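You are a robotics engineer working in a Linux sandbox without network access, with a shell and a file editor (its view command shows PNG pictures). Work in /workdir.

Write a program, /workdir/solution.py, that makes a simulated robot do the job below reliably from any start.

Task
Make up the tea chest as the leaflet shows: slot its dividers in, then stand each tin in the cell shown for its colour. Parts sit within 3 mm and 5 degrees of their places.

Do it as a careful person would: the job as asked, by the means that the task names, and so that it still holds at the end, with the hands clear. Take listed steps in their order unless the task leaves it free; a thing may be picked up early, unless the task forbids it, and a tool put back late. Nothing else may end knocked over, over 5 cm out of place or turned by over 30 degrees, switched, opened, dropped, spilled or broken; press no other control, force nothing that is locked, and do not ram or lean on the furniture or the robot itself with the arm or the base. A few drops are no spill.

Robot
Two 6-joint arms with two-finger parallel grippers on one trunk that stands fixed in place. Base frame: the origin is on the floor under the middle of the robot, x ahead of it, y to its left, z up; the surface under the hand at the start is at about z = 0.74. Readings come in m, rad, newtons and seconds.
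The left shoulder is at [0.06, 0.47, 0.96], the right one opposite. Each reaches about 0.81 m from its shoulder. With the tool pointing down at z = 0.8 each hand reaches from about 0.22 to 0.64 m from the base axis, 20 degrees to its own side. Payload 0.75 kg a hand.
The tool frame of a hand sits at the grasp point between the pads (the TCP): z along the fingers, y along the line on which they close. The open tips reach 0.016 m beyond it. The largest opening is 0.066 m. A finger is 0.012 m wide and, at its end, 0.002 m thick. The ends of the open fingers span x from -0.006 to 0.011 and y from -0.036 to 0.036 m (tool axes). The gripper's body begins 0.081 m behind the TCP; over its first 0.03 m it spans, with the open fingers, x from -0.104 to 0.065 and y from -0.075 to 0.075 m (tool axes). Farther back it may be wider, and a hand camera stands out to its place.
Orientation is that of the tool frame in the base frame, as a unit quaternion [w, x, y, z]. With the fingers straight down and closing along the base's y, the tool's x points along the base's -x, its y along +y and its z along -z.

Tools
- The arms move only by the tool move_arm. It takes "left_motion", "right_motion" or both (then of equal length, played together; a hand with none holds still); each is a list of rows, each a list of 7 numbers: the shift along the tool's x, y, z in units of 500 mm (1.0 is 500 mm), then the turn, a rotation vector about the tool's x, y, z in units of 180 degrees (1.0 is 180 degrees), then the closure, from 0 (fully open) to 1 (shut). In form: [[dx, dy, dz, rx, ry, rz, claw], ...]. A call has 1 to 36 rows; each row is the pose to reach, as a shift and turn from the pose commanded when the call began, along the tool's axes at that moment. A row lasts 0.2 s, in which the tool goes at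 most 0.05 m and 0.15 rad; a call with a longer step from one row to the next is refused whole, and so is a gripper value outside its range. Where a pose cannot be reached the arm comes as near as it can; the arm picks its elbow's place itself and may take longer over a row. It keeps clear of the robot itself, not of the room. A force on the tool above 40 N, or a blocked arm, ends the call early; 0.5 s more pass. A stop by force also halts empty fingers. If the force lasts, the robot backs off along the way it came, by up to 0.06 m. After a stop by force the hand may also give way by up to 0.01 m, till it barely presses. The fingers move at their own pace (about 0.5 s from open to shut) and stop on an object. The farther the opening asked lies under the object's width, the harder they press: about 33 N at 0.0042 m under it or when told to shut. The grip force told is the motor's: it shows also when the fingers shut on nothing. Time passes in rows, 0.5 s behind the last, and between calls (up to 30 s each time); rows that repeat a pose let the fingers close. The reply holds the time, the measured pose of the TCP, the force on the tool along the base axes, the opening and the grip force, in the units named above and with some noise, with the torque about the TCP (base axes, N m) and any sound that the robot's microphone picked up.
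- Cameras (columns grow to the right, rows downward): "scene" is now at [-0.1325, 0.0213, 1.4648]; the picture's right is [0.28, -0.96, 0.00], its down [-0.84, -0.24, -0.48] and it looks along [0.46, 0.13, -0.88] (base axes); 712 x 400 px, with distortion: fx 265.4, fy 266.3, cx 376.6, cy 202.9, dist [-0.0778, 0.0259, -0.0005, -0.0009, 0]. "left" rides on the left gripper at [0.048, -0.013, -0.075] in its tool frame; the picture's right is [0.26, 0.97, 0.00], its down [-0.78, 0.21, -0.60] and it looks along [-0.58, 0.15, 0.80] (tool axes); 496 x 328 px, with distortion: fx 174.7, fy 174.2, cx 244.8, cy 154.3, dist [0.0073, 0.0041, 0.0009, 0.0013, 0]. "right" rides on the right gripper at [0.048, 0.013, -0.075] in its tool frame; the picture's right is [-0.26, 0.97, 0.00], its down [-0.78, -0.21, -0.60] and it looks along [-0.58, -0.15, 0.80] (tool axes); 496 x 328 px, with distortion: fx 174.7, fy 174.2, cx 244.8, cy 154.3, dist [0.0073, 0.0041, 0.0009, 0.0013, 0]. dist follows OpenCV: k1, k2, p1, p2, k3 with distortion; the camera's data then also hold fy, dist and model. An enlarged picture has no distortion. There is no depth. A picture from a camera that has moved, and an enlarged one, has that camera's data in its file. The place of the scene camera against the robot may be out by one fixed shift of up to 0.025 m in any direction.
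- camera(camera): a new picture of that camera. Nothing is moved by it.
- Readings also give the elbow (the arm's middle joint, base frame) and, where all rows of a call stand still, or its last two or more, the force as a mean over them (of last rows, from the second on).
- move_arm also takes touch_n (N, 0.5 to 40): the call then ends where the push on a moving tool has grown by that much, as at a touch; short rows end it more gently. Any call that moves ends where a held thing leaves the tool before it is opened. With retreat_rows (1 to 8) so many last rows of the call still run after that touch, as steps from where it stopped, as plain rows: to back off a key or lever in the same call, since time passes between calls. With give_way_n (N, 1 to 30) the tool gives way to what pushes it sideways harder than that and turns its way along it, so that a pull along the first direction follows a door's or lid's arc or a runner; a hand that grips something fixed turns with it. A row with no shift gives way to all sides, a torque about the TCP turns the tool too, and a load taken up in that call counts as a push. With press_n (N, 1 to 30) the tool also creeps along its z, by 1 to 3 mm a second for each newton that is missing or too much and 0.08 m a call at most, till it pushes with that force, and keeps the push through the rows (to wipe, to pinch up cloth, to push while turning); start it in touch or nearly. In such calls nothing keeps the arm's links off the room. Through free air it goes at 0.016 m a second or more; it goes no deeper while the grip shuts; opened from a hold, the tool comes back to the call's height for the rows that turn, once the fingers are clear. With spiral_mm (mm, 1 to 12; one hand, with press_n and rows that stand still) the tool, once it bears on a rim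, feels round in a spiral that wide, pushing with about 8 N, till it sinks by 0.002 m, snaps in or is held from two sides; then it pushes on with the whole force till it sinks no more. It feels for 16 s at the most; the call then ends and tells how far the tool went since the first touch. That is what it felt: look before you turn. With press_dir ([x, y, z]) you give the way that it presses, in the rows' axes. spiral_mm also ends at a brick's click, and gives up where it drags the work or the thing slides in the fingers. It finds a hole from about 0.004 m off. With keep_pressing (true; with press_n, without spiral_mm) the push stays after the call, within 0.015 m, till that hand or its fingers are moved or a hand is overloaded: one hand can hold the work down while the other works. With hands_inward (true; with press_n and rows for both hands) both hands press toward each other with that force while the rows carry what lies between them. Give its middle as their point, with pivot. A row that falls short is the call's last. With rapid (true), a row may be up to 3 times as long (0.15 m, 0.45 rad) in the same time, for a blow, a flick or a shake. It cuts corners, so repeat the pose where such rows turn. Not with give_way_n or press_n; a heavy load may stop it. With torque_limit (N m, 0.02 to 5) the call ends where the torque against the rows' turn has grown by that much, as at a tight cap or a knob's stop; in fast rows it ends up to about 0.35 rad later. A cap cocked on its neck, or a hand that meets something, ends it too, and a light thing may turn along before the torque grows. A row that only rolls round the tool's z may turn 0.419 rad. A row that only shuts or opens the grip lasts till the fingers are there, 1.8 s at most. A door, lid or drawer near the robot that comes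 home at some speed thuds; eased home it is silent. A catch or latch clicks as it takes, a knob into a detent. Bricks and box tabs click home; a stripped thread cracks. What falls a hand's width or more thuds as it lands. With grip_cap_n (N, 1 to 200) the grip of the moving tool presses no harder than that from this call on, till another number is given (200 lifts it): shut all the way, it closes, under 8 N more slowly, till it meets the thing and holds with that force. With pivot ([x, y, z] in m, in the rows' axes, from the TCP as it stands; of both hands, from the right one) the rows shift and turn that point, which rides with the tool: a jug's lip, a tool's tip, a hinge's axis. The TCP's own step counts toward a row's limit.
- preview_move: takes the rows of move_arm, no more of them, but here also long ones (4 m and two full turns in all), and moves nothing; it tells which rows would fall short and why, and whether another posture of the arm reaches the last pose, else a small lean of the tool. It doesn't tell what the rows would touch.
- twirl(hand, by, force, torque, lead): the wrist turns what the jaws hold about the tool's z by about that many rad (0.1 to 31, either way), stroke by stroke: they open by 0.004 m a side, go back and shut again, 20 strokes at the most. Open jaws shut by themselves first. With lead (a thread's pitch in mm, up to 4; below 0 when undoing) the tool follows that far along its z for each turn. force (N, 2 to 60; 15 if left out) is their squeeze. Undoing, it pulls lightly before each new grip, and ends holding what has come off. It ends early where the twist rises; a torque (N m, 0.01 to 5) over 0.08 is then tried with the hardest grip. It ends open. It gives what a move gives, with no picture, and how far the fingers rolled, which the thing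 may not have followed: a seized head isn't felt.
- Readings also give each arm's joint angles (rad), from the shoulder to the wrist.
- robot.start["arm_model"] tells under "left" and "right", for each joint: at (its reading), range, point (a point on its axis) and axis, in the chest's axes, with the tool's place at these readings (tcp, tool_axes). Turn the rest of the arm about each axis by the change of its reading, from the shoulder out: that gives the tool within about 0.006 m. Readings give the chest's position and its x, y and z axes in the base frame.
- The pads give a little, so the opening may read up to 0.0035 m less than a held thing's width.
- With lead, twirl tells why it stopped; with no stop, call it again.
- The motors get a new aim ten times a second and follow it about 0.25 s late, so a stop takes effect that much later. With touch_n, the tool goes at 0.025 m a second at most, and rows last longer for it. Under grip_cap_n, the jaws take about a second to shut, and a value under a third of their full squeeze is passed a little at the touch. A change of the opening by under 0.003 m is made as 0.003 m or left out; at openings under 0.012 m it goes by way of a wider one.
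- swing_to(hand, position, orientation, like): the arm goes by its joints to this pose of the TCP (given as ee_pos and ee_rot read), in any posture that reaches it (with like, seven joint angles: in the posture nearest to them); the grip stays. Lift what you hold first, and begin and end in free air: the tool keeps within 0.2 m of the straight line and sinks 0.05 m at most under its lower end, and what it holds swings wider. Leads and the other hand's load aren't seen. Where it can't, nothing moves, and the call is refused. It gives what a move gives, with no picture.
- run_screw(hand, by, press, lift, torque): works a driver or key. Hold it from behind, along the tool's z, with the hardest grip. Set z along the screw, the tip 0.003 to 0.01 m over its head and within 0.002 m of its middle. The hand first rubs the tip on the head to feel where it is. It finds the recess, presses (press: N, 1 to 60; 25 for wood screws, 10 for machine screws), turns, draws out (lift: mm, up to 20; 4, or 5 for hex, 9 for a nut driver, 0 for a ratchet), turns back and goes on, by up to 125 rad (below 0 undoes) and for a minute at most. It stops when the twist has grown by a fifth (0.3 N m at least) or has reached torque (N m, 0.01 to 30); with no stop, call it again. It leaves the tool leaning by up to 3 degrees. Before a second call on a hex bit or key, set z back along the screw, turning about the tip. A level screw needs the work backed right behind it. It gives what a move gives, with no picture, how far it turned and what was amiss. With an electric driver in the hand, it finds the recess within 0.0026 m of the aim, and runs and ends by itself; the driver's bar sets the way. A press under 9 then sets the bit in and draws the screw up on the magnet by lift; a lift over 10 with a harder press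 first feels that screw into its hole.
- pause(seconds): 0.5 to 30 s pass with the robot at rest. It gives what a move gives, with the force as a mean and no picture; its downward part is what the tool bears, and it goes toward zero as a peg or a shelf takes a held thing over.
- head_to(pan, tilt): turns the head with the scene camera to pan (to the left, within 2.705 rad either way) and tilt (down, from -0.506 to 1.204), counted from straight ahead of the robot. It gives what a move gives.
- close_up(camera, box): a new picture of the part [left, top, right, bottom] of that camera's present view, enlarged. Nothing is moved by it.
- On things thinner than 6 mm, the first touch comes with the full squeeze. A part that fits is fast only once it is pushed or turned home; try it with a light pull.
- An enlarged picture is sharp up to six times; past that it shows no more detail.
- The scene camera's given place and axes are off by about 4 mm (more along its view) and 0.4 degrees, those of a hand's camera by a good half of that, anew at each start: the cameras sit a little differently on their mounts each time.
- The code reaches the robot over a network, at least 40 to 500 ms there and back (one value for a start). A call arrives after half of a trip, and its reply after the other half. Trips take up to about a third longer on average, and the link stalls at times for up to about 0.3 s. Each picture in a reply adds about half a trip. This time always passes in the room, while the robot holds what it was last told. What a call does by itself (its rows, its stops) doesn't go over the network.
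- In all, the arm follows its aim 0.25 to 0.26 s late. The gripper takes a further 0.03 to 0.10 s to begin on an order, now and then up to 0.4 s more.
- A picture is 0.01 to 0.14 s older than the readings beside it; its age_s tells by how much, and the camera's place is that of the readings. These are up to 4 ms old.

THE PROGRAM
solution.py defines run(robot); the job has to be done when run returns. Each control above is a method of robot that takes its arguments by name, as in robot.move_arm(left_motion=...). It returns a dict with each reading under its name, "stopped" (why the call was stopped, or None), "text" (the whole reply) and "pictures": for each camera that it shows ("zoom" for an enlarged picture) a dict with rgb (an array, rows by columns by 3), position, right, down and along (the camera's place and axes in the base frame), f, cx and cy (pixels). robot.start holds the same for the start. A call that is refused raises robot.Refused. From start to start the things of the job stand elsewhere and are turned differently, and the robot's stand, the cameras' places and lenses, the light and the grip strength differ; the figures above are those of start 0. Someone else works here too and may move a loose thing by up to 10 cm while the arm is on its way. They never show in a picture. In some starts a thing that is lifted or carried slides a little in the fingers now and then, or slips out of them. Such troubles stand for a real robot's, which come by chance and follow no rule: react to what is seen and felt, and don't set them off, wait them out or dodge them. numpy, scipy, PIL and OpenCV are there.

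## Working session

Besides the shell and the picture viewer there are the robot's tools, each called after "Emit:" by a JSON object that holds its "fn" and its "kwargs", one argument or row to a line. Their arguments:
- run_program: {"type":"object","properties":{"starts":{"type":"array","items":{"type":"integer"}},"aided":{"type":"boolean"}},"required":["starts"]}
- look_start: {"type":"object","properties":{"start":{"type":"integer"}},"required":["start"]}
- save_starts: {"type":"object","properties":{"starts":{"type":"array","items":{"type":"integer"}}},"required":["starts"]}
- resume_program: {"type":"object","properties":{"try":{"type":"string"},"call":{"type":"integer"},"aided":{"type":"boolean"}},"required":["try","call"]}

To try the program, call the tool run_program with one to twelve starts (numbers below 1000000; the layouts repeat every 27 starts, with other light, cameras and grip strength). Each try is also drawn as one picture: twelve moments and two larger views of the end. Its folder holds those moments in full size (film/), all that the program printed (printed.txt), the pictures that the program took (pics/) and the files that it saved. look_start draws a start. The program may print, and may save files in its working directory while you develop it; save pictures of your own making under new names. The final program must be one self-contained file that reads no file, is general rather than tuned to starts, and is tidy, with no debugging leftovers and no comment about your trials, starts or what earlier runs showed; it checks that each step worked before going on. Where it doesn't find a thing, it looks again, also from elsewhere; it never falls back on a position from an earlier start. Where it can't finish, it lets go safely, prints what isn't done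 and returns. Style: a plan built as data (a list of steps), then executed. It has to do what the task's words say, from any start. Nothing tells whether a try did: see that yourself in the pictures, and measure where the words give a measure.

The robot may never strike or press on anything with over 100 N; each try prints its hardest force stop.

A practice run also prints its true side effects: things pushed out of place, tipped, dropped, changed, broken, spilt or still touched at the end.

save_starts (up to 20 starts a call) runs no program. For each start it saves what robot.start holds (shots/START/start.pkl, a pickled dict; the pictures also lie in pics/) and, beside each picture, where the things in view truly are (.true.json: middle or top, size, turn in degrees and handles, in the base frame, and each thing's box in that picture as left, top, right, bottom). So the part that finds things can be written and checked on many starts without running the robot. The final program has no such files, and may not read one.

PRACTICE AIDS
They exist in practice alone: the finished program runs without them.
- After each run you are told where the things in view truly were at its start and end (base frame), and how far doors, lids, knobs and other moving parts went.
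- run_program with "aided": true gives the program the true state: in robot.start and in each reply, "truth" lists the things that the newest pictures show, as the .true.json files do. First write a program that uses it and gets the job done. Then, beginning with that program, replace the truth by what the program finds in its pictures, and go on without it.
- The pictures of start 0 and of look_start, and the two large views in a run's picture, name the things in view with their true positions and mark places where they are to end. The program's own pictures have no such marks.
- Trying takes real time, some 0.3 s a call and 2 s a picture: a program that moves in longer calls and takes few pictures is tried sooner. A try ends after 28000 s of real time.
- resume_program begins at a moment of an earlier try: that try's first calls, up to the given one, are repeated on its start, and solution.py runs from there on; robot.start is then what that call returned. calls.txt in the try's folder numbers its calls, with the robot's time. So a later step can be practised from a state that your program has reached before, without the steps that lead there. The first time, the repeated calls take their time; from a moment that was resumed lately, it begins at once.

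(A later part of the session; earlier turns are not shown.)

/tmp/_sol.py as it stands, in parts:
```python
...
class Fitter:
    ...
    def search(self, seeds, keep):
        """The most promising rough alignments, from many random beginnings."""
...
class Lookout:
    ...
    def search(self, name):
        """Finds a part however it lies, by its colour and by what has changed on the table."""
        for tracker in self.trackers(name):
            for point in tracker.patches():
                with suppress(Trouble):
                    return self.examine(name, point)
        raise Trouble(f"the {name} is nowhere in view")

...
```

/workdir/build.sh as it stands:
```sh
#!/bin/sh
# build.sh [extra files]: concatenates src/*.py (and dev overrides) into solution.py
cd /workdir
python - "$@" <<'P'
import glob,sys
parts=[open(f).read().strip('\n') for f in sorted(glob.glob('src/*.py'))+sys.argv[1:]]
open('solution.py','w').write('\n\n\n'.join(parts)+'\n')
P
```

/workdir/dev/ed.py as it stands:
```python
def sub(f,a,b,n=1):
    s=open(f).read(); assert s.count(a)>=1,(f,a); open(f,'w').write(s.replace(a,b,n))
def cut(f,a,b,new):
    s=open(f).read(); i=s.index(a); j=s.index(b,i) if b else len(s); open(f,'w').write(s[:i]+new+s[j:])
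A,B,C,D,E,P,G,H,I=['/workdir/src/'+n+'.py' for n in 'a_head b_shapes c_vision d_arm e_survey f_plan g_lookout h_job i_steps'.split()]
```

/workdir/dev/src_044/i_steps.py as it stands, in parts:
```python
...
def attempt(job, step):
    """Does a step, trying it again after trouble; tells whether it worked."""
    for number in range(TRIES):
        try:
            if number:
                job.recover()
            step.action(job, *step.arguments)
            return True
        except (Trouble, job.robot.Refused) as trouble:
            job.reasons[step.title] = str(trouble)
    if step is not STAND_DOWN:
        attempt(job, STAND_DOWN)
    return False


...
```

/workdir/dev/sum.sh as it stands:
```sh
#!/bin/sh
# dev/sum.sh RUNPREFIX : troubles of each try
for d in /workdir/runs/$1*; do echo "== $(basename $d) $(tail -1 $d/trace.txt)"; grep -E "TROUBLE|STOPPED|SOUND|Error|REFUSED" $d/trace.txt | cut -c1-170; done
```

Emit:
{"fn": "run_program", "kwargs": {
  "starts": [135,136,137,138,139,140,141,142,143,144],
  "aided": true
}}

```text
start 135: the program ran to its end; ended at 1171 s after 690 calls; force stops 0; side effects: none; picture: runs/045_start135/film.png
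truly, at the start (base frame, m): bamboo tea chest middle [0.495, -0.028, 0.763], turned -151.0 degrees; long divider middle [0.41, 0.225, 0.766], turned -80.0 degrees; short divider middle [0.304, 0.207, 0.766], turned -80.0 degrees; short divider middle [0.339, 0.213, 0.766], turned -80.0 degrees; short divider middle [0.375, 0.219, 0.766], turned -80.0 degrees; green tea tin middle [0.436, -0.351, 0.773], turned -174.0 degrees; yellow tea tin middle [0.519, -0.306, 0.773], turned -1.0 degrees; red tea tin middle [0.312, -0.043, 0.773], turned 151.0 degrees; cream tea tin middle [0.603, -0.284, 0.773], turned -53.0 degrees; blue tea tin middle [0.278, -0.222, 0.773], turned -49.0 degrees; black tea tin middle [0.371, -0.192, 0.773], turned 81.0 degrees; orange tea tin middle [0.379, -0.269, 0.773], turned -56.0 degrees; purple tea tin middle [0.276, -0.309, 0.773], turned -129.0 degrees; divider stand middle [0.357, 0.216, 0.749], turned -80.0 degrees
truly, at the end (base frame, m): bamboo tea chest middle [0.443, 0.041, 0.763], turned -157.0 degrees; long divider middle [0.443, 0.04, 0.767], turned 23.0 degrees; short divider middle [0.395, 0.02, 0.767], turned -67.0 degrees; short divider middle [0.442, 0.04, 0.767], turned -67.0 degrees; short divider middle [0.491, 0.061, 0.767], turned -67.0 degrees; green tea tin middle [0.526, 0.048, 0.78], turned -92.0 degrees; yellow tea tin middle [0.478, 0.027, 0.78], turned 37.0 degrees; red tea tin middle [0.429, 0.005, 0.78], turned 174.0 degrees; cream tea tin middle [0.382, -0.014, 0.78], turned 0.0 degrees; blue tea tin middle [0.505, 0.096, 0.78], turned 49.0 degrees; black tea tin middle [0.456, 0.077, 0.78], turned 165.0 degrees; orange tea tin middle [0.407, 0.055, 0.78], turned 58.0 degrees; purple tea tin middle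 [0.361, 0.033, 0.78], turned -90.0 degrees

start 136: the program ran to its end; ended at 923 s after 605 calls; force stops 0; side effects: none; picture: runs/045_start136/film.png
truly, at the start (base frame, m): bamboo tea chest middle [0.333, -0.002, 0.763], turned 111.0 degrees; long divider middle [0.465, 0.246, 0.766], turned -61.0 degrees; short divider middle [0.371, 0.193, 0.766], turned -61.0 degrees; short divider middle [0.402, 0.211, 0.766], turned -61.0 degrees; short divider middle [0.434, 0.228, 0.766], turned -61.0 degrees; green tea tin middle [0.35, -0.295, 0.773], turned -134.0 degrees; yellow tea tin middle [0.274, -0.168, 0.773], turned 76.0 degrees; red tea tin middle [0.452, -0.414, 0.773], turned 5.0 degrees; cream tea tin middle [0.557, -0.165, 0.773], turned -2.0 degrees; blue tea tin middle [0.476, 0.014, 0.773], turned 158.0 degrees; black tea tin middle [0.258, -0.408, 0.773], turned 33.0 degrees; orange tea tin middle [0.477, -0.175, 0.773], turned 17.0 degrees; purple tea tin middle [0.547, -0.361, 0.773], turned 143.0 degrees; divider stand middle [0.418, 0.22, 0.749], turned -61.0 degrees; leaflet middle [0.73, -0.116, 0.873], turned -90.0 degrees
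truly, at the end (base frame, m): bamboo tea chest middle [0.33, 0.004, 0.763], turned 87.0 degrees; long divider middle [0.33, 0.004, 0.767], turned -93.0 degrees; short divider middle [0.332, 0.057, 0.767], turned -3.0 degrees; short divider middle [0.33, 0.004, 0.767], turned -3.0 degrees; short divider middle [0.327, -0.048, 0.767], turned -3.0 degrees; green tea tin middle [0.3, -0.073, 0.78], turned -121.0 degrees; yellow tea tin middle [0.302, -0.022, 0.78], turned 58.0 degrees; red tea tin middle [0.305, 0.031, 0.78], turned 32.0 degrees; cream tea tin middle [0.307, 0.084, 0.78], turned 10.0 degrees; blue tea tin middle [0.351, -0.077, 0.78], turned 140.0 degrees; black tea tin middle [0.355, -0.024, 0.78], turned -15.0 degrees; orange tea tin middle [0.358, 0.029, 0.78], turned 44.0 degrees; purple tea tin middle [0.362, 0.081, 0.78], turned -175.0 degrees

start 137: the program ran to its end; ended at 1120 s after 674 calls; force stops 0; side effects: none; picture: runs/045_start137/film.png
truly, at the start (base frame, m): bamboo tea chest middle [0.457, 0.156, 0.763], turned -89.0 degrees; long divider middle [0.555, 0.416, 0.766], turned -95.0 degrees; short divider middle [0.447, 0.425, 0.766], turned -95.0 degrees; short divider middle [0.483, 0.422, 0.766], turned -95.0 degrees; short divider middle [0.519, 0.419, 0.766], turned -95.0 degrees; green tea tin middle [0.614, 0.093, 0.773], turned 137.0 degrees; yellow tea tin middle [0.468, -0.102, 0.773], turned -39.0 degrees; red tea tin middle [0.304, -0.343, 0.773], turned 166.0 degrees; cream tea tin middle [0.524, -0.012, 0.773], turned -176.0 degrees; blue tea tin middle [0.6, 0.21, 0.773], turned 63.0 degrees; black tea tin middle [0.336, -0.073, 0.773], turned -80.0 degrees; orange tea tin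 middle [0.573, -0.169, 0.773], turned -25.0 degrees; purple tea tin middle [0.38, -0.158, 0.773], turned 89.0 degrees; divider stand middle [0.501, 0.421, 0.749], turned -95.0 degrees
truly, at the end (base frame, m): bamboo tea chest middle [0.459, 0.155, 0.763], turned -88.0 degrees; long divider middle [0.46, 0.155, 0.767], turned -88.0 degrees; short divider middle [0.462, 0.102, 0.767], turned 2.0 degrees; short divider middle [0.46, 0.155, 0.767], turned 2.0 degrees; short divider middle [0.458, 0.207, 0.767], turned 2.0 degrees; green tea tin middle [0.484, 0.234, 0.78], turned 35.0 degrees; yellow tea tin middle [0.484, 0.182, 0.78], turned 56.0 degrees; red tea tin middle [0.487, 0.128, 0.78], turned -100.0 degrees; cream tea tin middle [0.49, 0.076, 0.78], turned -173.0 degrees; blue tea tin middle [0.431, 0.232, 0.78], turned 50.0 degrees; black tea tin middle [0.432, 0.18, 0.78], turned -62.0 degrees; orange tea tin middle [0.435, 0.127, 0.78], turned 102.0 degrees; purple tea tin middle [0.437, 0.073, 0.78], turned 168.0 degrees; black roller middle [0.31, -0.76, 0.752], turned -90.0 degrees; rusty roller middle [0.41, -0.77, 0.752], turned -90.0 degrees; divider stand middle [0.502, 0.42, 0.749], turned -95.0 degrees

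start 138: the program ran to its end; ended at 1337 s after 803 calls; force stops 0; side effects: none; picture: runs/045_start138/film.png
truly, at the start (base frame, m): bamboo tea chest middle [0.338, 0.09, 0.763], turned 80.0 degrees; long divider middle [0.505, 0.428, 0.766], turned -86.0 degrees; short divider middle [0.398, 0.419, 0.766], turned -86.0 degrees; short divider middle [0.434, 0.422, 0.766], turned -86.0 degrees; short divider middle [0.469, 0.425, 0.766], turned -86.0 degrees; green tea tin middle [0.481, 0.103, 0.773], turned -115.0 degrees; yellow tea tin middle [0.403, -0.371, 0.773], turned 23.0 degrees; red tea tin middle [0.511, -0.108, 0.773], turned -9.0 degrees; cream tea tin middle [0.319, -0.157, 0.773], turned 112.0 degrees; blue tea tin middle [0.504, 0.02, 0.773], turned 94.0 degrees; black tea tin middle [0.427, -0.152, 0.773], turned 51.0 degrees; orange tea tin middle [0.287, -0.347, 0.773], turned -151.0 degrees; purple tea tin middle [0.549, -0.183, 0.773], turned 12.0 degrees
truly, at the end (base frame, m): bamboo tea chest middle [0.336, 0.094, 0.763], turned 78.0 degrees; long divider middle [0.336, 0.094, 0.767], turned -102.0 degrees; short divider middle [0.346, 0.146, 0.767], turned -12.0 degrees; short divider middle [0.335, 0.094, 0.767], turned -12.0 degrees; short divider middle [0.324, 0.042, 0.767], turned -12.0 degrees; green tea tin middle [0.294, 0.021, 0.78], turned 160.0 degrees; yellow tea tin middle [0.305, 0.073, 0.78], turned 24.0 degrees; red tea tin middle [0.316, 0.125, 0.78], turned 22.0 degrees; cream tea tin middle [0.325, 0.178, 0.78], turned 145.0 degrees; blue tea tin middle [0.344, 0.01, 0.78], turned 82.0 degrees; black tea tin middle [0.355, 0.065, 0.78], turned 0.0 degrees; orange tea tin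 middle [0.367, 0.115, 0.78], turned -103.0 degrees; purple tea tin middle [0.377, 0.168, 0.78], turned 63.0 degrees; black roller middle [0.31, -0.76, 0.752], turned -90.0 degrees; divider stand middle [0.451, 0.424, 0.749], turned -86.0 degrees; rusty roller middle [0.41, -0.77, 0.752], turned -90.0 degrees

start 139: the program ran to its end; ended at 972 s after 592 calls; force stops 0; side effects: none; picture: runs/045_start139/film.png
truly, at the start (base frame, m): bamboo tea chest middle [0.37, 0.0, 0.763], turned 0.0 degrees; long divider middle [0.386, 0.327, 0.766], turned -90.0 degrees; short divider middle [0.278, 0.327, 0.766], turned -90.0 degrees; short divider middle [0.314, 0.327, 0.766], turned -90.0 degrees; short divider middle [0.35, 0.327, 0.766], turned -90.0 degrees; green tea tin middle [0.359, 0.123, 0.773], turned 51.0 degrees; yellow tea tin middle [0.628, -0.209, 0.773], turned -147.0 degrees; red tea tin middle [0.564, 0.033, 0.773], turned -38.0 degrees; cream tea tin middle [0.301, -0.184, 0.773], turned 30.0 degrees; blue tea tin middle [0.625, -0.11, 0.773], turned 95.0 degrees; black tea tin middle [0.455, 0.173, 0.773], turned -114.0 degrees; orange tea tin middle [0.455, -0.154, 0.773], turned 20.0 degrees; purple tea tin middle [0.232, -0.361, 0.773], turned -43.0 degrees; divider stand middle [0.332, 0.327, 0.749], turned -90.0 degrees; leaflet middle [0.733, 0.18, 0.873], turned -93.0 degrees
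truly, at the end (base frame, m): bamboo tea chest middle [0.366, 0.004, 0.763], turned 0.0 degrees; long divider middle [0.366, 0.005, 0.767], turned 1.0 degrees; short divider middle [0.419, 0.005, 0.767], turned -89.0 degrees; short divider middle [0.366, 0.005, 0.767], turned -90.0 degrees; short divider middle [0.314, 0.005, 0.767], turned -90.0 degrees; green tea tin middle [0.285, 0.031, 0.78], turned 51.0 degrees; yellow tea tin middle [0.339, 0.031, 0.78], turned -132.0 degrees; red tea tin middle [0.392, 0.031, 0.78], turned -35.0 degrees; cream tea tin middle [0.446, 0.031, 0.78], turned 15.0 degrees; blue tea tin middle [0.289, -0.022, 0.78], turned 95.0 degrees; black tea tin middle [0.339, -0.022, 0.78], turned -128.0 degrees; orange tea tin middle [0.394, -0.021, 0.78], turned 20.0 degrees; purple tea tin middle [0.446, -0.02, 0.78], turned -146.0 degrees; divider stand middle [0.332, 0.327, 0.749], turned -90.0 degrees; black roller middle [0.26, -0.81, 0.752], turned -90.0 degrees; rusty roller middle [0.36, -0.82, 0.752], turned -90.0 degrees

start 140: the program ran to its end; ended at 1193 s after 668 calls; force stops 0; side effects: none; picture: runs/045_start140/film.png
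truly, at the start (base frame, m): bamboo tea chest middle [0.409, 0.089, 0.763], turned 11.0 degrees; long divider middle [0.349, 0.32, 0.766], turned -85.0 degrees; short divider middle [0.241, 0.311, 0.766], turned -85.0 degrees; short divider middle [0.277, 0.314, 0.766], turned -85.0 degrees; short divider middle [0.313, 0.317, 0.766], turned -85.0 degrees; green tea tin middle [0.215, 0.048, 0.773], turned 3.0 degrees; yellow tea tin middle [0.496, -0.151, 0.773], turned 73.0 degrees; red tea tin middle [0.25, -0.177, 0.773], turned 21.0 degrees; cream tea tin middle [0.349, -0.079, 0.773], turned 60.0 degrees; blue tea tin middle [0.349, -0.268, 0.773], turned 37.0 degrees; black tea tin middle [0.483, -0.077, 0.773], turned 71.0 degrees; orange tea tin middle [0.327, -0.45, 0.773], turned -59.0 degrees; purple tea tin middle [0.473, -0.325, 0.773], turned 8.0 degrees; divider stand middle [0.295, 0.315, 0.749], turned -85.0 degrees; leaflet middle [0.679, -0.028, 0.873], turned -97.0 degrees
truly, at the end (base frame, m): bamboo tea chest middle [0.408, 0.09, 0.763], turned 11.0 degrees; long divider middle [0.408, 0.09, 0.767], turned 11.0 degrees; short divider middle [0.461, 0.101, 0.767], turned -79.0 degrees; short divider middle [0.408, 0.091, 0.767], turned -79.0 degrees; short divider middle [0.356, 0.081, 0.767], turned -80.0 degrees; green tea tin middle [0.326, 0.101, 0.78], turned -47.0 degrees; yellow tea tin middle [0.378, 0.112, 0.78], turned 39.0 degrees; red tea tin middle [0.429, 0.12, 0.78], turned 121.0 degrees; cream tea tin middle [0.481, 0.132, 0.78], turned 85.0 degrees; blue tea tin middle [0.335, 0.05, 0.78], turned 47.0 degrees; black tea tin middle [0.387, 0.059, 0.78], turned 67.0 degrees; orange tea tin middle [0.438, 0.07, 0.78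], turned 73.0 degrees; purple tea tin middle [0.491, 0.08, 0.78], turned 123.0 degrees; divider stand middle [0.295, 0.315, 0.749], turned -85.0 degrees; black roller middle [0.26, -0.86, 0.752], turned -90.0 degrees

start 141: the program ran to its end; ended at 1405 s after 730 calls; force stops 0; side effects: none; picture: runs/045_start141/film.png
truly, at the start (base frame, m): bamboo tea chest middle [0.484, 0.04, 0.763], turned 69.0 degrees; long divider middle [0.384, 0.305, 0.766], turned -67.0 degrees; short divider middle [0.284, 0.262, 0.766], turned -67.0 degrees; short divider middle [0.317, 0.276, 0.766], turned -67.0 degrees; short divider middle [0.35, 0.291, 0.766], turned -67.0 degrees; green tea tin middle [0.316, 0.105, 0.773], turned -107.0 degrees; yellow tea tin middle [0.344, -0.146, 0.773], turned -171.0 degrees; red tea tin middle [0.426, -0.219, 0.773], turned 174.0 degrees; cream tea tin middle [0.434, -0.298, 0.773], turned -157.0 degrees; blue tea tin middle [0.574, -0.214, 0.773], turned -101.0 degrees; black tea tin middle [0.329, -0.04, 0.773], turned -154.0 degrees; orange tea tin middle [0.461, -0.471, 0.773], turned 72.0 degrees; purple tea tin middle [0.54, -0.3, 0.773], turned -163.0 degrees; divider stand middle [0.334, 0.284, 0.749], turned -67.0 degrees; leaflet middle [0.743, -0.086, 0.873], turned -85.0 degrees
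truly, at the end (base frame, m): bamboo tea chest middle [0.488, 0.038, 0.763], turned 71.0 degrees; long divider middle [0.488, 0.038, 0.767], turned -110.0 degrees; short divider middle [0.506, 0.089, 0.767], turned -20.0 degrees; short divider middle [0.488, 0.038, 0.767], turned -19.0 degrees; short divider middle [0.47, -0.012, 0.767], turned -20.0 degrees; green tea tin middle [0.436, -0.028, 0.78], turned -142.0 degrees; yellow tea tin middle [0.453, 0.023, 0.78], turned -175.0 degrees; red tea tin middle [0.472, 0.072, 0.78], turned -130.0 degrees; cream tea tin middle [0.491, 0.121, 0.78], turned -86.0 degrees; blue tea tin middle [0.486, -0.044, 0.78], turned -105.0 degrees; black tea tin middle [0.503, 0.005, 0.78], turned -143.0 degrees; orange tea tin middle [0.522, 0.053, 0.78], turned 173.0 degrees; purple tea tin middle [0.54, 0.104, 0.78], turned -122.0 degrees; divider stand middle [0.338, 0.285, 0.749], turned -67.0 degrees

start 142: the program ran to its end; ended at 1066 s after 678 calls; force stops 0; side effects: none; picture: runs/045_start142/film.png
truly, at the start (base frame, m): bamboo tea chest middle [0.444, 0.002, 0.763], turned 96.0 degrees; long divider middle [0.489, 0.286, 0.766], turned -94.0 degrees; short divider middle [0.381, 0.292, 0.766], turned -94.0 degrees; short divider middle [0.417, 0.29, 0.766], turned -94.0 degrees; short divider middle [0.453, 0.288, 0.766], turned -94.0 degrees; green tea tin middle [0.491, -0.473, 0.773], turned -96.0 degrees; yellow tea tin middle [0.424, -0.228, 0.773], turned -92.0 degrees; red tea tin middle [0.308, -0.2, 0.773], turned 70.0 degrees; cream tea tin middle [0.346, -0.367, 0.773], turned 57.0 degrees; blue tea tin middle [0.303, 0.086, 0.773], turned 70.0 degrees; black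 tea tin middle [0.578, -0.005, 0.773], turned -39.0 degrees; orange tea tin middle [0.511, -0.227, 0.773], turned -26.0 degrees; purple tea tin middle [0.526, -0.323, 0.773], turned -34.0 degrees; divider stand middle [0.435, 0.289, 0.749], turned -94.0 degrees
truly, at the end (base frame, m): bamboo tea chest middle [0.422, 0.011, 0.763], turned 81.0 degrees; long divider middle [0.422, 0.011, 0.767], turned -99.0 degrees; short divider middle [0.431, 0.063, 0.767], turned -9.0 degrees; short divider middle [0.422, 0.01, 0.767], turned -9.0 degrees; short divider middle [0.414, -0.041, 0.767], turned -9.0 degrees; green tea tin middle [0.384, -0.063, 0.78], turned -60.0 degrees; yellow tea tin middle [0.391, -0.011, 0.78], turned -86.0 degrees; red tea tin middle [0.401, 0.042, 0.78], turned 61.0 degrees; cream tea tin middle [0.407, 0.092, 0.78], turned 153.0 degrees; blue tea tin middle [0.436, -0.071, 0.78], turned 23.0 degrees; black tea tin middle [0.442, -0.02, 0.78], turned -63.0 degrees; orange tea tin middle [0.453, 0.034, 0.78], turned -5.0 degrees; purple tea tin middle [0.46, 0.084, 0.78], turned 30.0 degrees

start 143: the program ran to its end; ended at 1132 s after 669 calls; force stops 0; side effects: none; picture: runs/045_start143/film.png
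truly, at the start (base frame, m): bamboo tea chest middle [0.335, 0.028, 0.763], turned 50.0 degrees; long divider middle [0.48, 0.28, 0.766], turned -101.0 degrees; short divider middle [0.374, 0.3, 0.766], turned -101.0 degrees; short divider middle [0.409, 0.293, 0.766], turned -101.0 degrees; short divider middle [0.444, 0.287, 0.766], turned -101.0 degrees; green tea tin middle [0.536, -0.109, 0.773], turned 111.0 degrees; yellow tea tin middle [0.225, -0.329, 0.773], turned -145.0 degrees; red tea tin middle [0.563, -0.274, 0.773], turned 175.0 degrees; cream tea tin middle [0.355, -0.282, 0.773], turned -61.0 degrees; blue tea tin middle [0.55, 0.092, 0.773], turned 116.0 degrees; black tea tin middle [0.523, -0.436, 0.773], turned -145.0 degrees; orange tea tin middle [0.309, -0.166, 0.773], turned 127.0 degrees; purple tea tin middle [0.453, -0.356, 0.773], turned -15.0 degrees; divider stand middle [0.427, 0.29, 0.749], turned -101.0 degrees; leaflet middle [0.736, 0.015, 0.873], turned -89.0 degrees
truly, at the end (base frame, m): bamboo tea chest middle [0.332, 0.031, 0.763], turned 51.0 degrees; long divider middle [0.332, 0.031, 0.767], turned -129.0 degrees; short divider middle [0.365, 0.072, 0.767], turned -39.0 degrees; short divider middle [0.332, 0.031, 0.767], turned -39.0 degrees; short divider middle [0.298, -0.009, 0.767], turned -39.0 degrees; green tea tin middle [0.26, -0.013, 0.78], turned 161.0 degrees; yellow tea tin middle [0.295, 0.028, 0.78], turned -51.0 degrees; red tea tin middle [0.329, 0.067, 0.78], turned 4.0 degrees; cream tea tin middle [0.363, 0.109, 0.78], turned -24.0 degrees; blue tea tin middle [0.302, -0.047, 0.78], turned 78.0 degrees; black tea tin middle [0.334, -0.006, 0.78], turned -79.0 degrees; orange tea tin middle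 [0.37, 0.035, 0.78], turned 147.0 degrees; purple tea tin middle [0.403, 0.076, 0.78], turned 37.0 degrees

start 144: the program ran to its end; ended at 1073 s after 694 calls; force stops 0; side effects: none; picture: runs/045_start144/film.png
truly, at the start (base frame, m): bamboo tea chest middle [0.311, 0.138, 0.763], turned -68.0 degrees; long divider middle [0.327, 0.405, 0.766], turned -66.0 degrees; short divider middle [0.229, 0.36, 0.766], turned -66.0 degrees; short divider middle [0.262, 0.375, 0.766], turned -66.0 degrees; short divider middle [0.294, 0.39, 0.766], turned -66.0 degrees; green tea tin middle [0.461, -0.334, 0.773], turned -53.0 degrees; yellow tea tin middle [0.519, -0.179, 0.773], turned 177.0 degrees; red tea tin middle [0.414, -0.06, 0.773], turned 70.0 degrees; cream tea tin middle [0.269, -0.067, 0.773], turned 18.0 degrees; blue tea tin middle [0.588, -0.088, 0.773], turned -136.0 degrees; black tea tin middle [0.222, -0.23, 0.773], turned -98.0 degrees; orange tea tin middle [0.278, -0.162, 0.773], turned 5.0 degrees; purple tea tin middle [0.388, -0.163, 0.773], turned 144.0 degrees; divider stand middle [0.278, 0.382, 0.749], turned -66.0 degrees; leaflet middle [0.696, 0.198, 0.873], turned -107.0 degrees
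truly, at the end (base frame, m): bamboo tea chest middle [0.314, 0.137, 0.763], turned -69.0 degrees; long divider middle [0.315, 0.137, 0.767], turned -69.0 degrees; short divider middle [0.334, 0.087, 0.767], turned 21.0 degrees; short divider middle [0.314, 0.138, 0.767], turned 21.0 degrees; short divider middle [0.296, 0.187, 0.767], turned 21.0 degrees; green tea tin middle [0.312, 0.222, 0.78], turned -63.0 degrees; yellow tea tin middle [0.331, 0.173, 0.78], turned 151.0 degrees; red tea tin middle [0.348, 0.123, 0.78], turned 105.0 degrees; cream tea tin middle [0.367, 0.073, 0.78], turned 67.0 degrees; blue tea tin middle [0.262, 0.202, 0.78], turned -102.0 degrees; black tea tin middle [0.281, 0.153, 0.78], turned -124.0 degrees; orange tea tin middle [0.299, 0.102, 0.78], turned 25.0 degrees; purple tea tin middle [0.319, 0.054, 0.78], turned 163.0 degrees; divider stand middle [0.28, 0.383, 0.749], turned -66.0 degrees; black roller middle [0.26, -0.76, 0.752], turned -90.0 degrees; rusty roller middle [0.36, -0.77, 0.752], turned -90.0 degrees
```

```bash
cd /workdir; dev/sum.sh 045 | uniq | head -50; python dev/final.py 045; cat runs/045_*/printed.txt | head; python dev/precise.py 045 | tail -2
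```

```text
== 045_start135 [690 1169s] END real 1432
== 045_start136 [605 922s] END real 1215
== 045_start137 [674 1118s] END real 1392
[491 830s] TROUBLE the orange tin is not where it was expected
== 045_start138 [803 1331s] END real 1596
[314 517s] STOPPED move_arm stopped in row 7 (left hand): the held thing left the tool; the commanded pose is now the measured one
[314 517s] TROUBLE the left arm was stopped: stopped in row 7 (left hand): the held thing left the tool; the commanded pose is now the measured one
[322 525s] TROUBLE the green tin does not stand in its cell
[400 677s] STOPPED move_arm stopped in row 7 (right hand): the held thing left the tool; the commanded pose is now the measured one
[400 677s] TROUBLE the right arm was stopped: stopped in row 7 (right hand): the held thing left the tool; the commanded pose is now the measured one
[408 686s] TROUBLE the black tin does not stand in its cell
[718 1213s] TROUBLE the red tin slid in the fingers
== 045_start139 [592 970s] END real 1277
== 045_start140 [668 1191s] END real 1410
== 045_start141 [730 1402s] END real 1622
[273 535s] TROUBLE the third short divider does not go in
== 045_start142 [678 1064s] END real 1356
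== 045_start143 [669 1130s] END real 1373
[327 552s] TROUBLE the purple tin is not where it was expected
[572 953s] TROUBLE the red tin slid in the fingers
[590 983s] STOPPED move_arm stopped in row 6 (right hand): the held thing left the tool; the commanded pose is now the measured one
[590 983s] TROUBLE the right arm was stopped: stopped in row 6 (right hand): the held thing left the tool; the commanded pose is now the measured one
[598 992s] TROUBLE the red tin does not stand in its cell
== 045_start144 [694 1072s] END real 1373
045_start135 [0.6 0.3 1.3 1.9 0.9 1.6 1.3 2. ] z [0.78] div z [0.767] tilt 0
045_start136 [1.2 0.9 0.9 1.  1.3 0.2 0.2 1.7] z [0.78] div z [0.767] tilt 0
045_start137 [1.9 0.7 1.6 1.8 2.  0.7 1.7 2.4] z [0.78] div z [0.767] tilt 0
045_start138 [0.9 0.7 0.6 1.8 1.6 2.8 0.7 2.3] z [0.78] div z [0.767] tilt 0
045_start139 [1.6 0.7 0.7 0.7 2.5 0.7 2.1 2.5] z [0.78] div z [0.767] tilt 0
045_start140 [1.1 1.5 1.1 0.8 1.2 0.1 1.4 0.8] z [0.78] div z [0.767] tilt 0
045_start141 [1.2 1.9 0.5 2.3 2.1 1.6 1.5 1.2] z [0.78] div z [0.767] tilt 0
045_start142 [0.7 0.7 1.2 2.1 0.7 2.1 1.2 1.5] z [0.78] div z [0.767] tilt 0
045_start143 [1.8 1.  1.6 1.6 0.7 1.9 0.7 0.4] z [0.78] div z [0.767] tilt 0
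045_start144 [2.2 2.5 1.3 0.8 1.3 1.4 0.8 1.4] z [0.78] div z [0.767] tilt 0
80 mean [0.1 0.5] rms [0.9 1.1] pct [1.3 2.1 2.6]
rms [0.88 0.87] radii [1.66 1.69 1.8  1.8  1.82 1.99 2.   2.03 2.04 2.06 2.33 2.36] med 1.0608423809373781
vs truth [ 0.03 -0.61] [0.44 0.5 ]
```

```bash
cd /workdir && awk '/PUT_IN third short/{p=1} p' runs/045_start141/trace.txt | grep -E "ENDS|TROUBLE|PRESS|SLOT|LET_GO|CONFIRM|RECOVER|PUT_IN|TAKE|TRUE|WATCH|hold:" | head -75 | cut -c1-165
```

```text
[198 396s] PUT_IN third short divider
[204 411s] TAKE third short divider left cost 1.7 lean 10 grip [-22.   0.  26.] back [0. 0. 1.]
[215 435s] hold: pad in part [-21.75   0.3   25.52] lat -0.3 roll,yaw [ 0.57 -0.02] lean -9.46
[215 435s]    TRUE [0.29, 0.265, 0.786] -68.0 6 mine [288.95 267.05 786.44] rel None
[217 443s] SLOT left 
[217 443s] POST_WATCHER left 
[222 453s] hold: pad in part [-22.54  -0.02  25.8 ] lat 0.02 roll,yaw [ 0.   -0.04] lean -9.57
[222 453s]    TRUE [0.51, 0.087, 0.855] -22.0 0 mine [509.98  88.46 855.87] rel [-0.1  -1.33 -0.03]
[222 453s] ENDS near gap 2.9 lat 0.5 depth -48.5 | far gap -1.9 lat 0.2 depth -48.0
[226 457s] hold: pad in part [-22.39   0.01  25.66] lat -0.01 roll,yaw [0.06 0.02] lean -9.52
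[226 457s]    TRUE [0.507, 0.089, 0.824] -22.0 4 mine [507.32  90.64 824.66] rel [ 0.01 -1.37 -0.46]
[226 457s] ENDS near gap 0.9 lat 0.9 depth -13.3 | far gap 0.3 lat 1.2 depth -20.5
[231 464s] hold: pad in part [-22.41  -0.07  26.  ] lat 0.07 roll,yaw [0.03 0.01] lean -9.61
[231 464s]    TRUE [0.509, 0.088, 0.807] -22.0 5 mine [508.87  90.18 808.3 ] rel [ 0.08 -1.08  0.01]
[231 464s] ENDS near gap 3.2 lat 1.1 depth 3.9 | far gap -1.8 lat 0.8 depth -4.7
[235 472s] hold: pad in part [-22.35  -0.06  25.87] lat 0.06 roll,yaw [0.05 0.01] lean -9.22
[235 472s]    TRUE [0.507, 0.089, 0.802] -22.0 5 mine [506.73  90.83 803.07] rel [-0.1  -1.24 -0.25]
[235 472s] ENDS near gap 3.7 lat 1.0 depth 9.9 | far gap -2.2 lat -0.2 depth -0.2
[240 480s] hold: pad in part [-22.38  -0.03  26.08] lat 0.03 roll,yaw [-0.04  0.03] lean -8.87
[240 480s]    TRUE [0.504, 0.09, 0.801] -21.0 5 mine [502.94  91.93 801.75] rel [ 0.01  0.46 -0.65]
[240 480s] ENDS near gap 1.0 lat 0.2 depth 11.1 | far gap 0.5 lat -0.6 depth 1.4
[245 487s] hold: pad in part [-22.41  -0.05  25.92] lat 0.05 roll,yaw [-0.01 -0.02] lean -9.02
[245 487s]    TRUE [0.502, 0.091, 0.8] -20.0 4 mine [502.1   93.   801.25] rel [ 0.48 -0.67 -0.1 ]
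[245 487s] ENDS near gap 0.6 lat -0.3 depth 10.5 | far gap 0.6 lat 0.2 depth 3.0
[246 494s] PRESS_HOME left 
[250 496s] hold: pad in part [-22.26  -0.22  25.89] lat 0.22 roll,yaw [ 0.06 -0.06] lean -6.02
[250 496s]    TRUE [0.508, 0.087, 0.803] -20.0 4 mine [508.32  89.55 803.78] rel [ 1.04 -0.11 -0.61]
[250 496s] ENDS near gap 2.3 lat -0.6 depth 8.0 | far gap -1.0 lat 0.8 depth 0.5
[254 502s] hold: pad in part [-22.62  -0.1   25.3 ] lat 0.1 roll,yaw [ 0.11 -0.05] lean -5.48
[254 502s]    TRUE [0.509, 0.088, 0.826] -20.0 4 mine [508.41  89.55 826.13] rel [ 0.5   0.15 -0.69]
[254 502s] ENDS near gap 2.9 lat -0.1 depth -14.5 | far gap -1.5 lat 1.6 depth -22.9
[259 510s] hold: pad in part [-22.18  -0.01  25.68] lat 0.01 roll,yaw [0.02 0.02] lean -5.7
[259 510s]    TRUE [0.507, 0.088, 0.805] -21.0 4 mine [506.32  89.61 805.85] rel [-0.16  0.4  -0.49]
[259 510s] ENDS near gap 0.5 lat -0.2 depth 5.9 | far gap 0.8 lat -0.3 depth -1.6
[263 516s] hold: pad in part [-22.16  -0.06  26.01] lat 0.06 roll,yaw [-0.02  0.05] lean -5.51
[263 516s]    TRUE [0.506, 0.088, 0.8] -20.0 5 mine [505.69  89.79 801.44] rel [ 0.22 -0.57 -0.13]
[263 516s] ENDS near gap 0.9 lat -0.1 depth 11.3 | far gap 0.5 lat -0.4 depth 2.2
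[264 523s] PRESS_HOME left 
[269 528s] hold: pad in part [-22.15  -0.1   25.97] lat 0.1 roll,yaw [-0.07  0.05] lean 3.77
[269 528s]    TRUE [0.506, 0.088, 0.797] -20.0 10 mine [506.17  89.89 796.84] rel [ 0.34 -0.6  -0.93]
[269 528s] ENDS near gap 3.2 lat -0.3 depth 19.5 | far gap -0.7 lat -0.1 depth 1.2
[273 535s] hold: pad in part [-23.21   0.    24.69] lat -0.0 roll,yaw [ 0.18 -0.06] lean 4.49
[273 535s]    TRUE [0.507, 0.086, 0.832] -20.0 10 mine [506.9   87.77 830.76] rel [ 1.24 -0.4  -1.06]
[273 535s] ENDS near gap 4.9 lat -0.9 depth -15.0 | far gap -2.2 lat -0.9 depth -34.1
[273 535s] TROUBLE the third short divider does not go in
[273 535s] RECOVER
[280 554s] PUT_IN third short divider
[281 562s] SLOT left 
[281 562s] POST_WATCHER left 
[286 571s] hold: pad in part [-22.03  -0.03  25.08] lat 0.03 roll,yaw [ 0.08 -0.04] lean 4.15
[286 571s]    TRUE [0.505, 0.086, 0.855] -21.0 0 mine [504.99  87.55 856.29] rel [ 0.86 -0.72  0.17]
[286 571s] ENDS near gap -1.2 lat -1.5 depth -48.8 | far gap 2.2 lat -2.3 depth -48.1
[290 576s] hold: pad in part [-22.02  -0.01  24.97] lat 0.01 roll,yaw [0.08 0.02] lean 4.15
[290 576s]    TRUE [0.508, 0.088, 0.824] -20.0 4 mine [507.67  89.11 824.47] rel [ 0.24 -0.57 -0.75]
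[290 576s] ENDS near gap 2.6 lat 0.4 depth -12.5 | far gap -1.2 lat 0.5 depth -20.7
[295 584s] hold: pad in part [-21.81  -0.09  25.28] lat 0.09 roll,yaw [0.12 0.  ] lean 4.03
[295 584s]    TRUE [0.507, 0.088, 0.805] -20.0 4 mine [507.01  89.8  806.14] rel [ 0.8  -0.84 -0.32]
[295 584s] ENDS near gap 1.8 lat 0.8 depth 5.7 | far gap -0.5 lat 0.4 depth -1.8
[299 592s] hold: pad in part [-21.77  -0.07  25.28] lat 0.07 roll,yaw [ 0.11 -0.01] lean 4.14
[299 592s]    TRUE [0.506, 0.089, 0.798] -20.0 4 mine [505.42  90.32 799.13] rel [-0.38 -0.18 -0.42]
[299 592s] ENDS near gap 0.9 lat 0.5 depth 13.2 | far gap 0.4 lat 0.2 depth 4.9
[300 598s] PRESS_HOME left 
[307 606s] hold: pad in part [-21.79   0.04  25.23] lat -0.04 roll,yaw [-0.02 -0.04] lean 4.3
[307 606s]    TRUE [0.506, 0.089, 0.767] -20.0 0 mine [506.42  91.02 767.76] rel [ 0.7  -0.76 -0.24]
[307 606s] ENDS near gap 0.2 lat 0.8 depth 40.1 | far gap 0.8 lat 0.5 depth 39.8
[307 606s] LET_GO left
[310 615s] CONFIRM left third short divider
[318 632s] PUT_IN black tin
[322 632s] TAKE black tin left cost 4.6 lean 29 grip [ 6.   0.  53.5] back [0. 0. 1.]
[333 663s] hold: pad in part [ 8.75  0.08 53.98] lat -0.08 roll,yaw [0.13 0.03] lean -28.95
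[333 663s]    TRUE [0.33, -0.042, 0.792] -154.0 0 mine [330.63 -40.56 791.1 ] rel None
[337 669s] hold: pad in part [ 8.83 -0.06 53.84] lat 0.06 roll,yaw [0.15 0.03] lean -28.93
[337 669s]    TRUE [0.507, 0.008, 0.869] -143.0 1 mine [506.64   9.6  869.4 ] rel [ 0.72 -0.73  0.39]
[340 678s] PRESS_HOME left 
[346 684s] hold: pad in part [ 9.4   0.08 53.67] lat -0.08 roll,yaw [0.2  0.05] lean -29.11
```

```bash
cd /workdir && cat > /tmp/ph.py <<'E'
import glob,re,numpy as np
rows=[]
for f in sorted(glob.glob('runs/029*/trace.txt')+glob.glob('runs/034*/trace.txt')+glob.glob('runs/04[0245]*/trace.txt')):
    L=[l for l in open(f) if re.search('ENDS|PRESS_HOME|PUT_IN',l)]
    name=''
    for i,l in enumerate(L):
        if 'PUT_IN' in l: name=l.split('PUT_IN')[1].strip()
        if 'PRESS_HOME' in l and 'ENDS' in L[i-1] and i+1<len(L) and 'ENDS' in L[i+1]:
            a=[float(x) for x in re.findall(r'(?:gap|lat|depth) (-?[\d.]+)',L[i-1])]; b=[float(x) for x in re.findall(r'(?:gap|lat|depth) (-?[\d.]+)',L[i+1])]
            rows.append((f.split('/')[1],name,a,b))
ok=np.array([min(b[2],b[5])>38 for *_,a,b in rows]); fd=np.array([a[5] for *_,a,b in rows])
print(len(rows),ok.sum())
for lo,hi in ((1.8,2.5),(2.5,3.2),(3.2,4),(4,6),(6,40)):
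    m=(fd>=lo)&(fd<hi); print(lo,hi,m.sum(),(~ok[m]).sum())
for r,o in zip(rows,ok):
    if not o: print(*r)
E
python /tmp/ph.py
```

```text
233 224
1.8 2.5 41 3
2.5 3.2 65 2
3.2 4 52 0
4 6 64 4
6 40 11 0
029_start31 first short divider [1.0, -0.4, 11.1, 0.3, 0.2, 2.7] [1.1, 0.3, 12.9, -0.1, 0.4, 11.6]
040_start66 first short divider [1.0, -0.1, 11.0, 0.4, 0.4, 2.3] [1.7, 0.9, 38.8, -0.6, -1.9, 36.7]
042_start52 long divider [1.0, -0.7, 17.2, 0.4, 0.4, 4.1] [1.2, 0.3, 39.3, -0.2, 0.2, 37.4]
044_start153 second short divider [1.0, -0.3, 11.5, 0.4, -0.5, 2.3] [0.1, -0.0, 38.9, 0.9, -0.3, 37.7]
044_start157 third short divider [0.9, -0.3, 12.8, 0.5, 0.1, 4.4] [0.4, -0.5, 37.7, 0.6, 1.0, 37.8]
044_start160 second short divider [0.9, 0.8, 12.2, 0.4, 0.0, 4.3] [0.9, -0.3, 36.9, 0.1, -0.3, 36.8]
045_start141 third short divider [0.6, -0.3, 10.5, 0.6, 0.2, 3.0] [2.3, -0.6, 8.0, -1.0, 0.8, 0.5]
045_start141 third short divider [0.9, -0.1, 11.3, 0.5, -0.4, 2.2] [3.2, -0.3, 19.5, -0.7, -0.1, 1.2]
045_start142 first short divider [0.9, -0.1, 12.3, 0.4, -1.0, 4.1] [1.1, -0.1, 14.1, -0.1, -1.4, 12.4]
```

```bash
cd /workdir && python - <<'E'
import sys; sys.path.insert(0,'dev')
from ed import *
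sub(I,"except (Trouble, job.robot.Refused) as trouble:","except (Trouble, job.robot.Refused, ValueError, cv2.error) as trouble:")
E
python -c "import numpy as np; print(issubclass(np.linalg.LinAlgError, ValueError))"; ./build.sh dev/trace.py; du -sh runs; df -h /workdir | tail -1
```

```text
True
30G	runs
/dev/vda        252G   32G   50G  40% /
```

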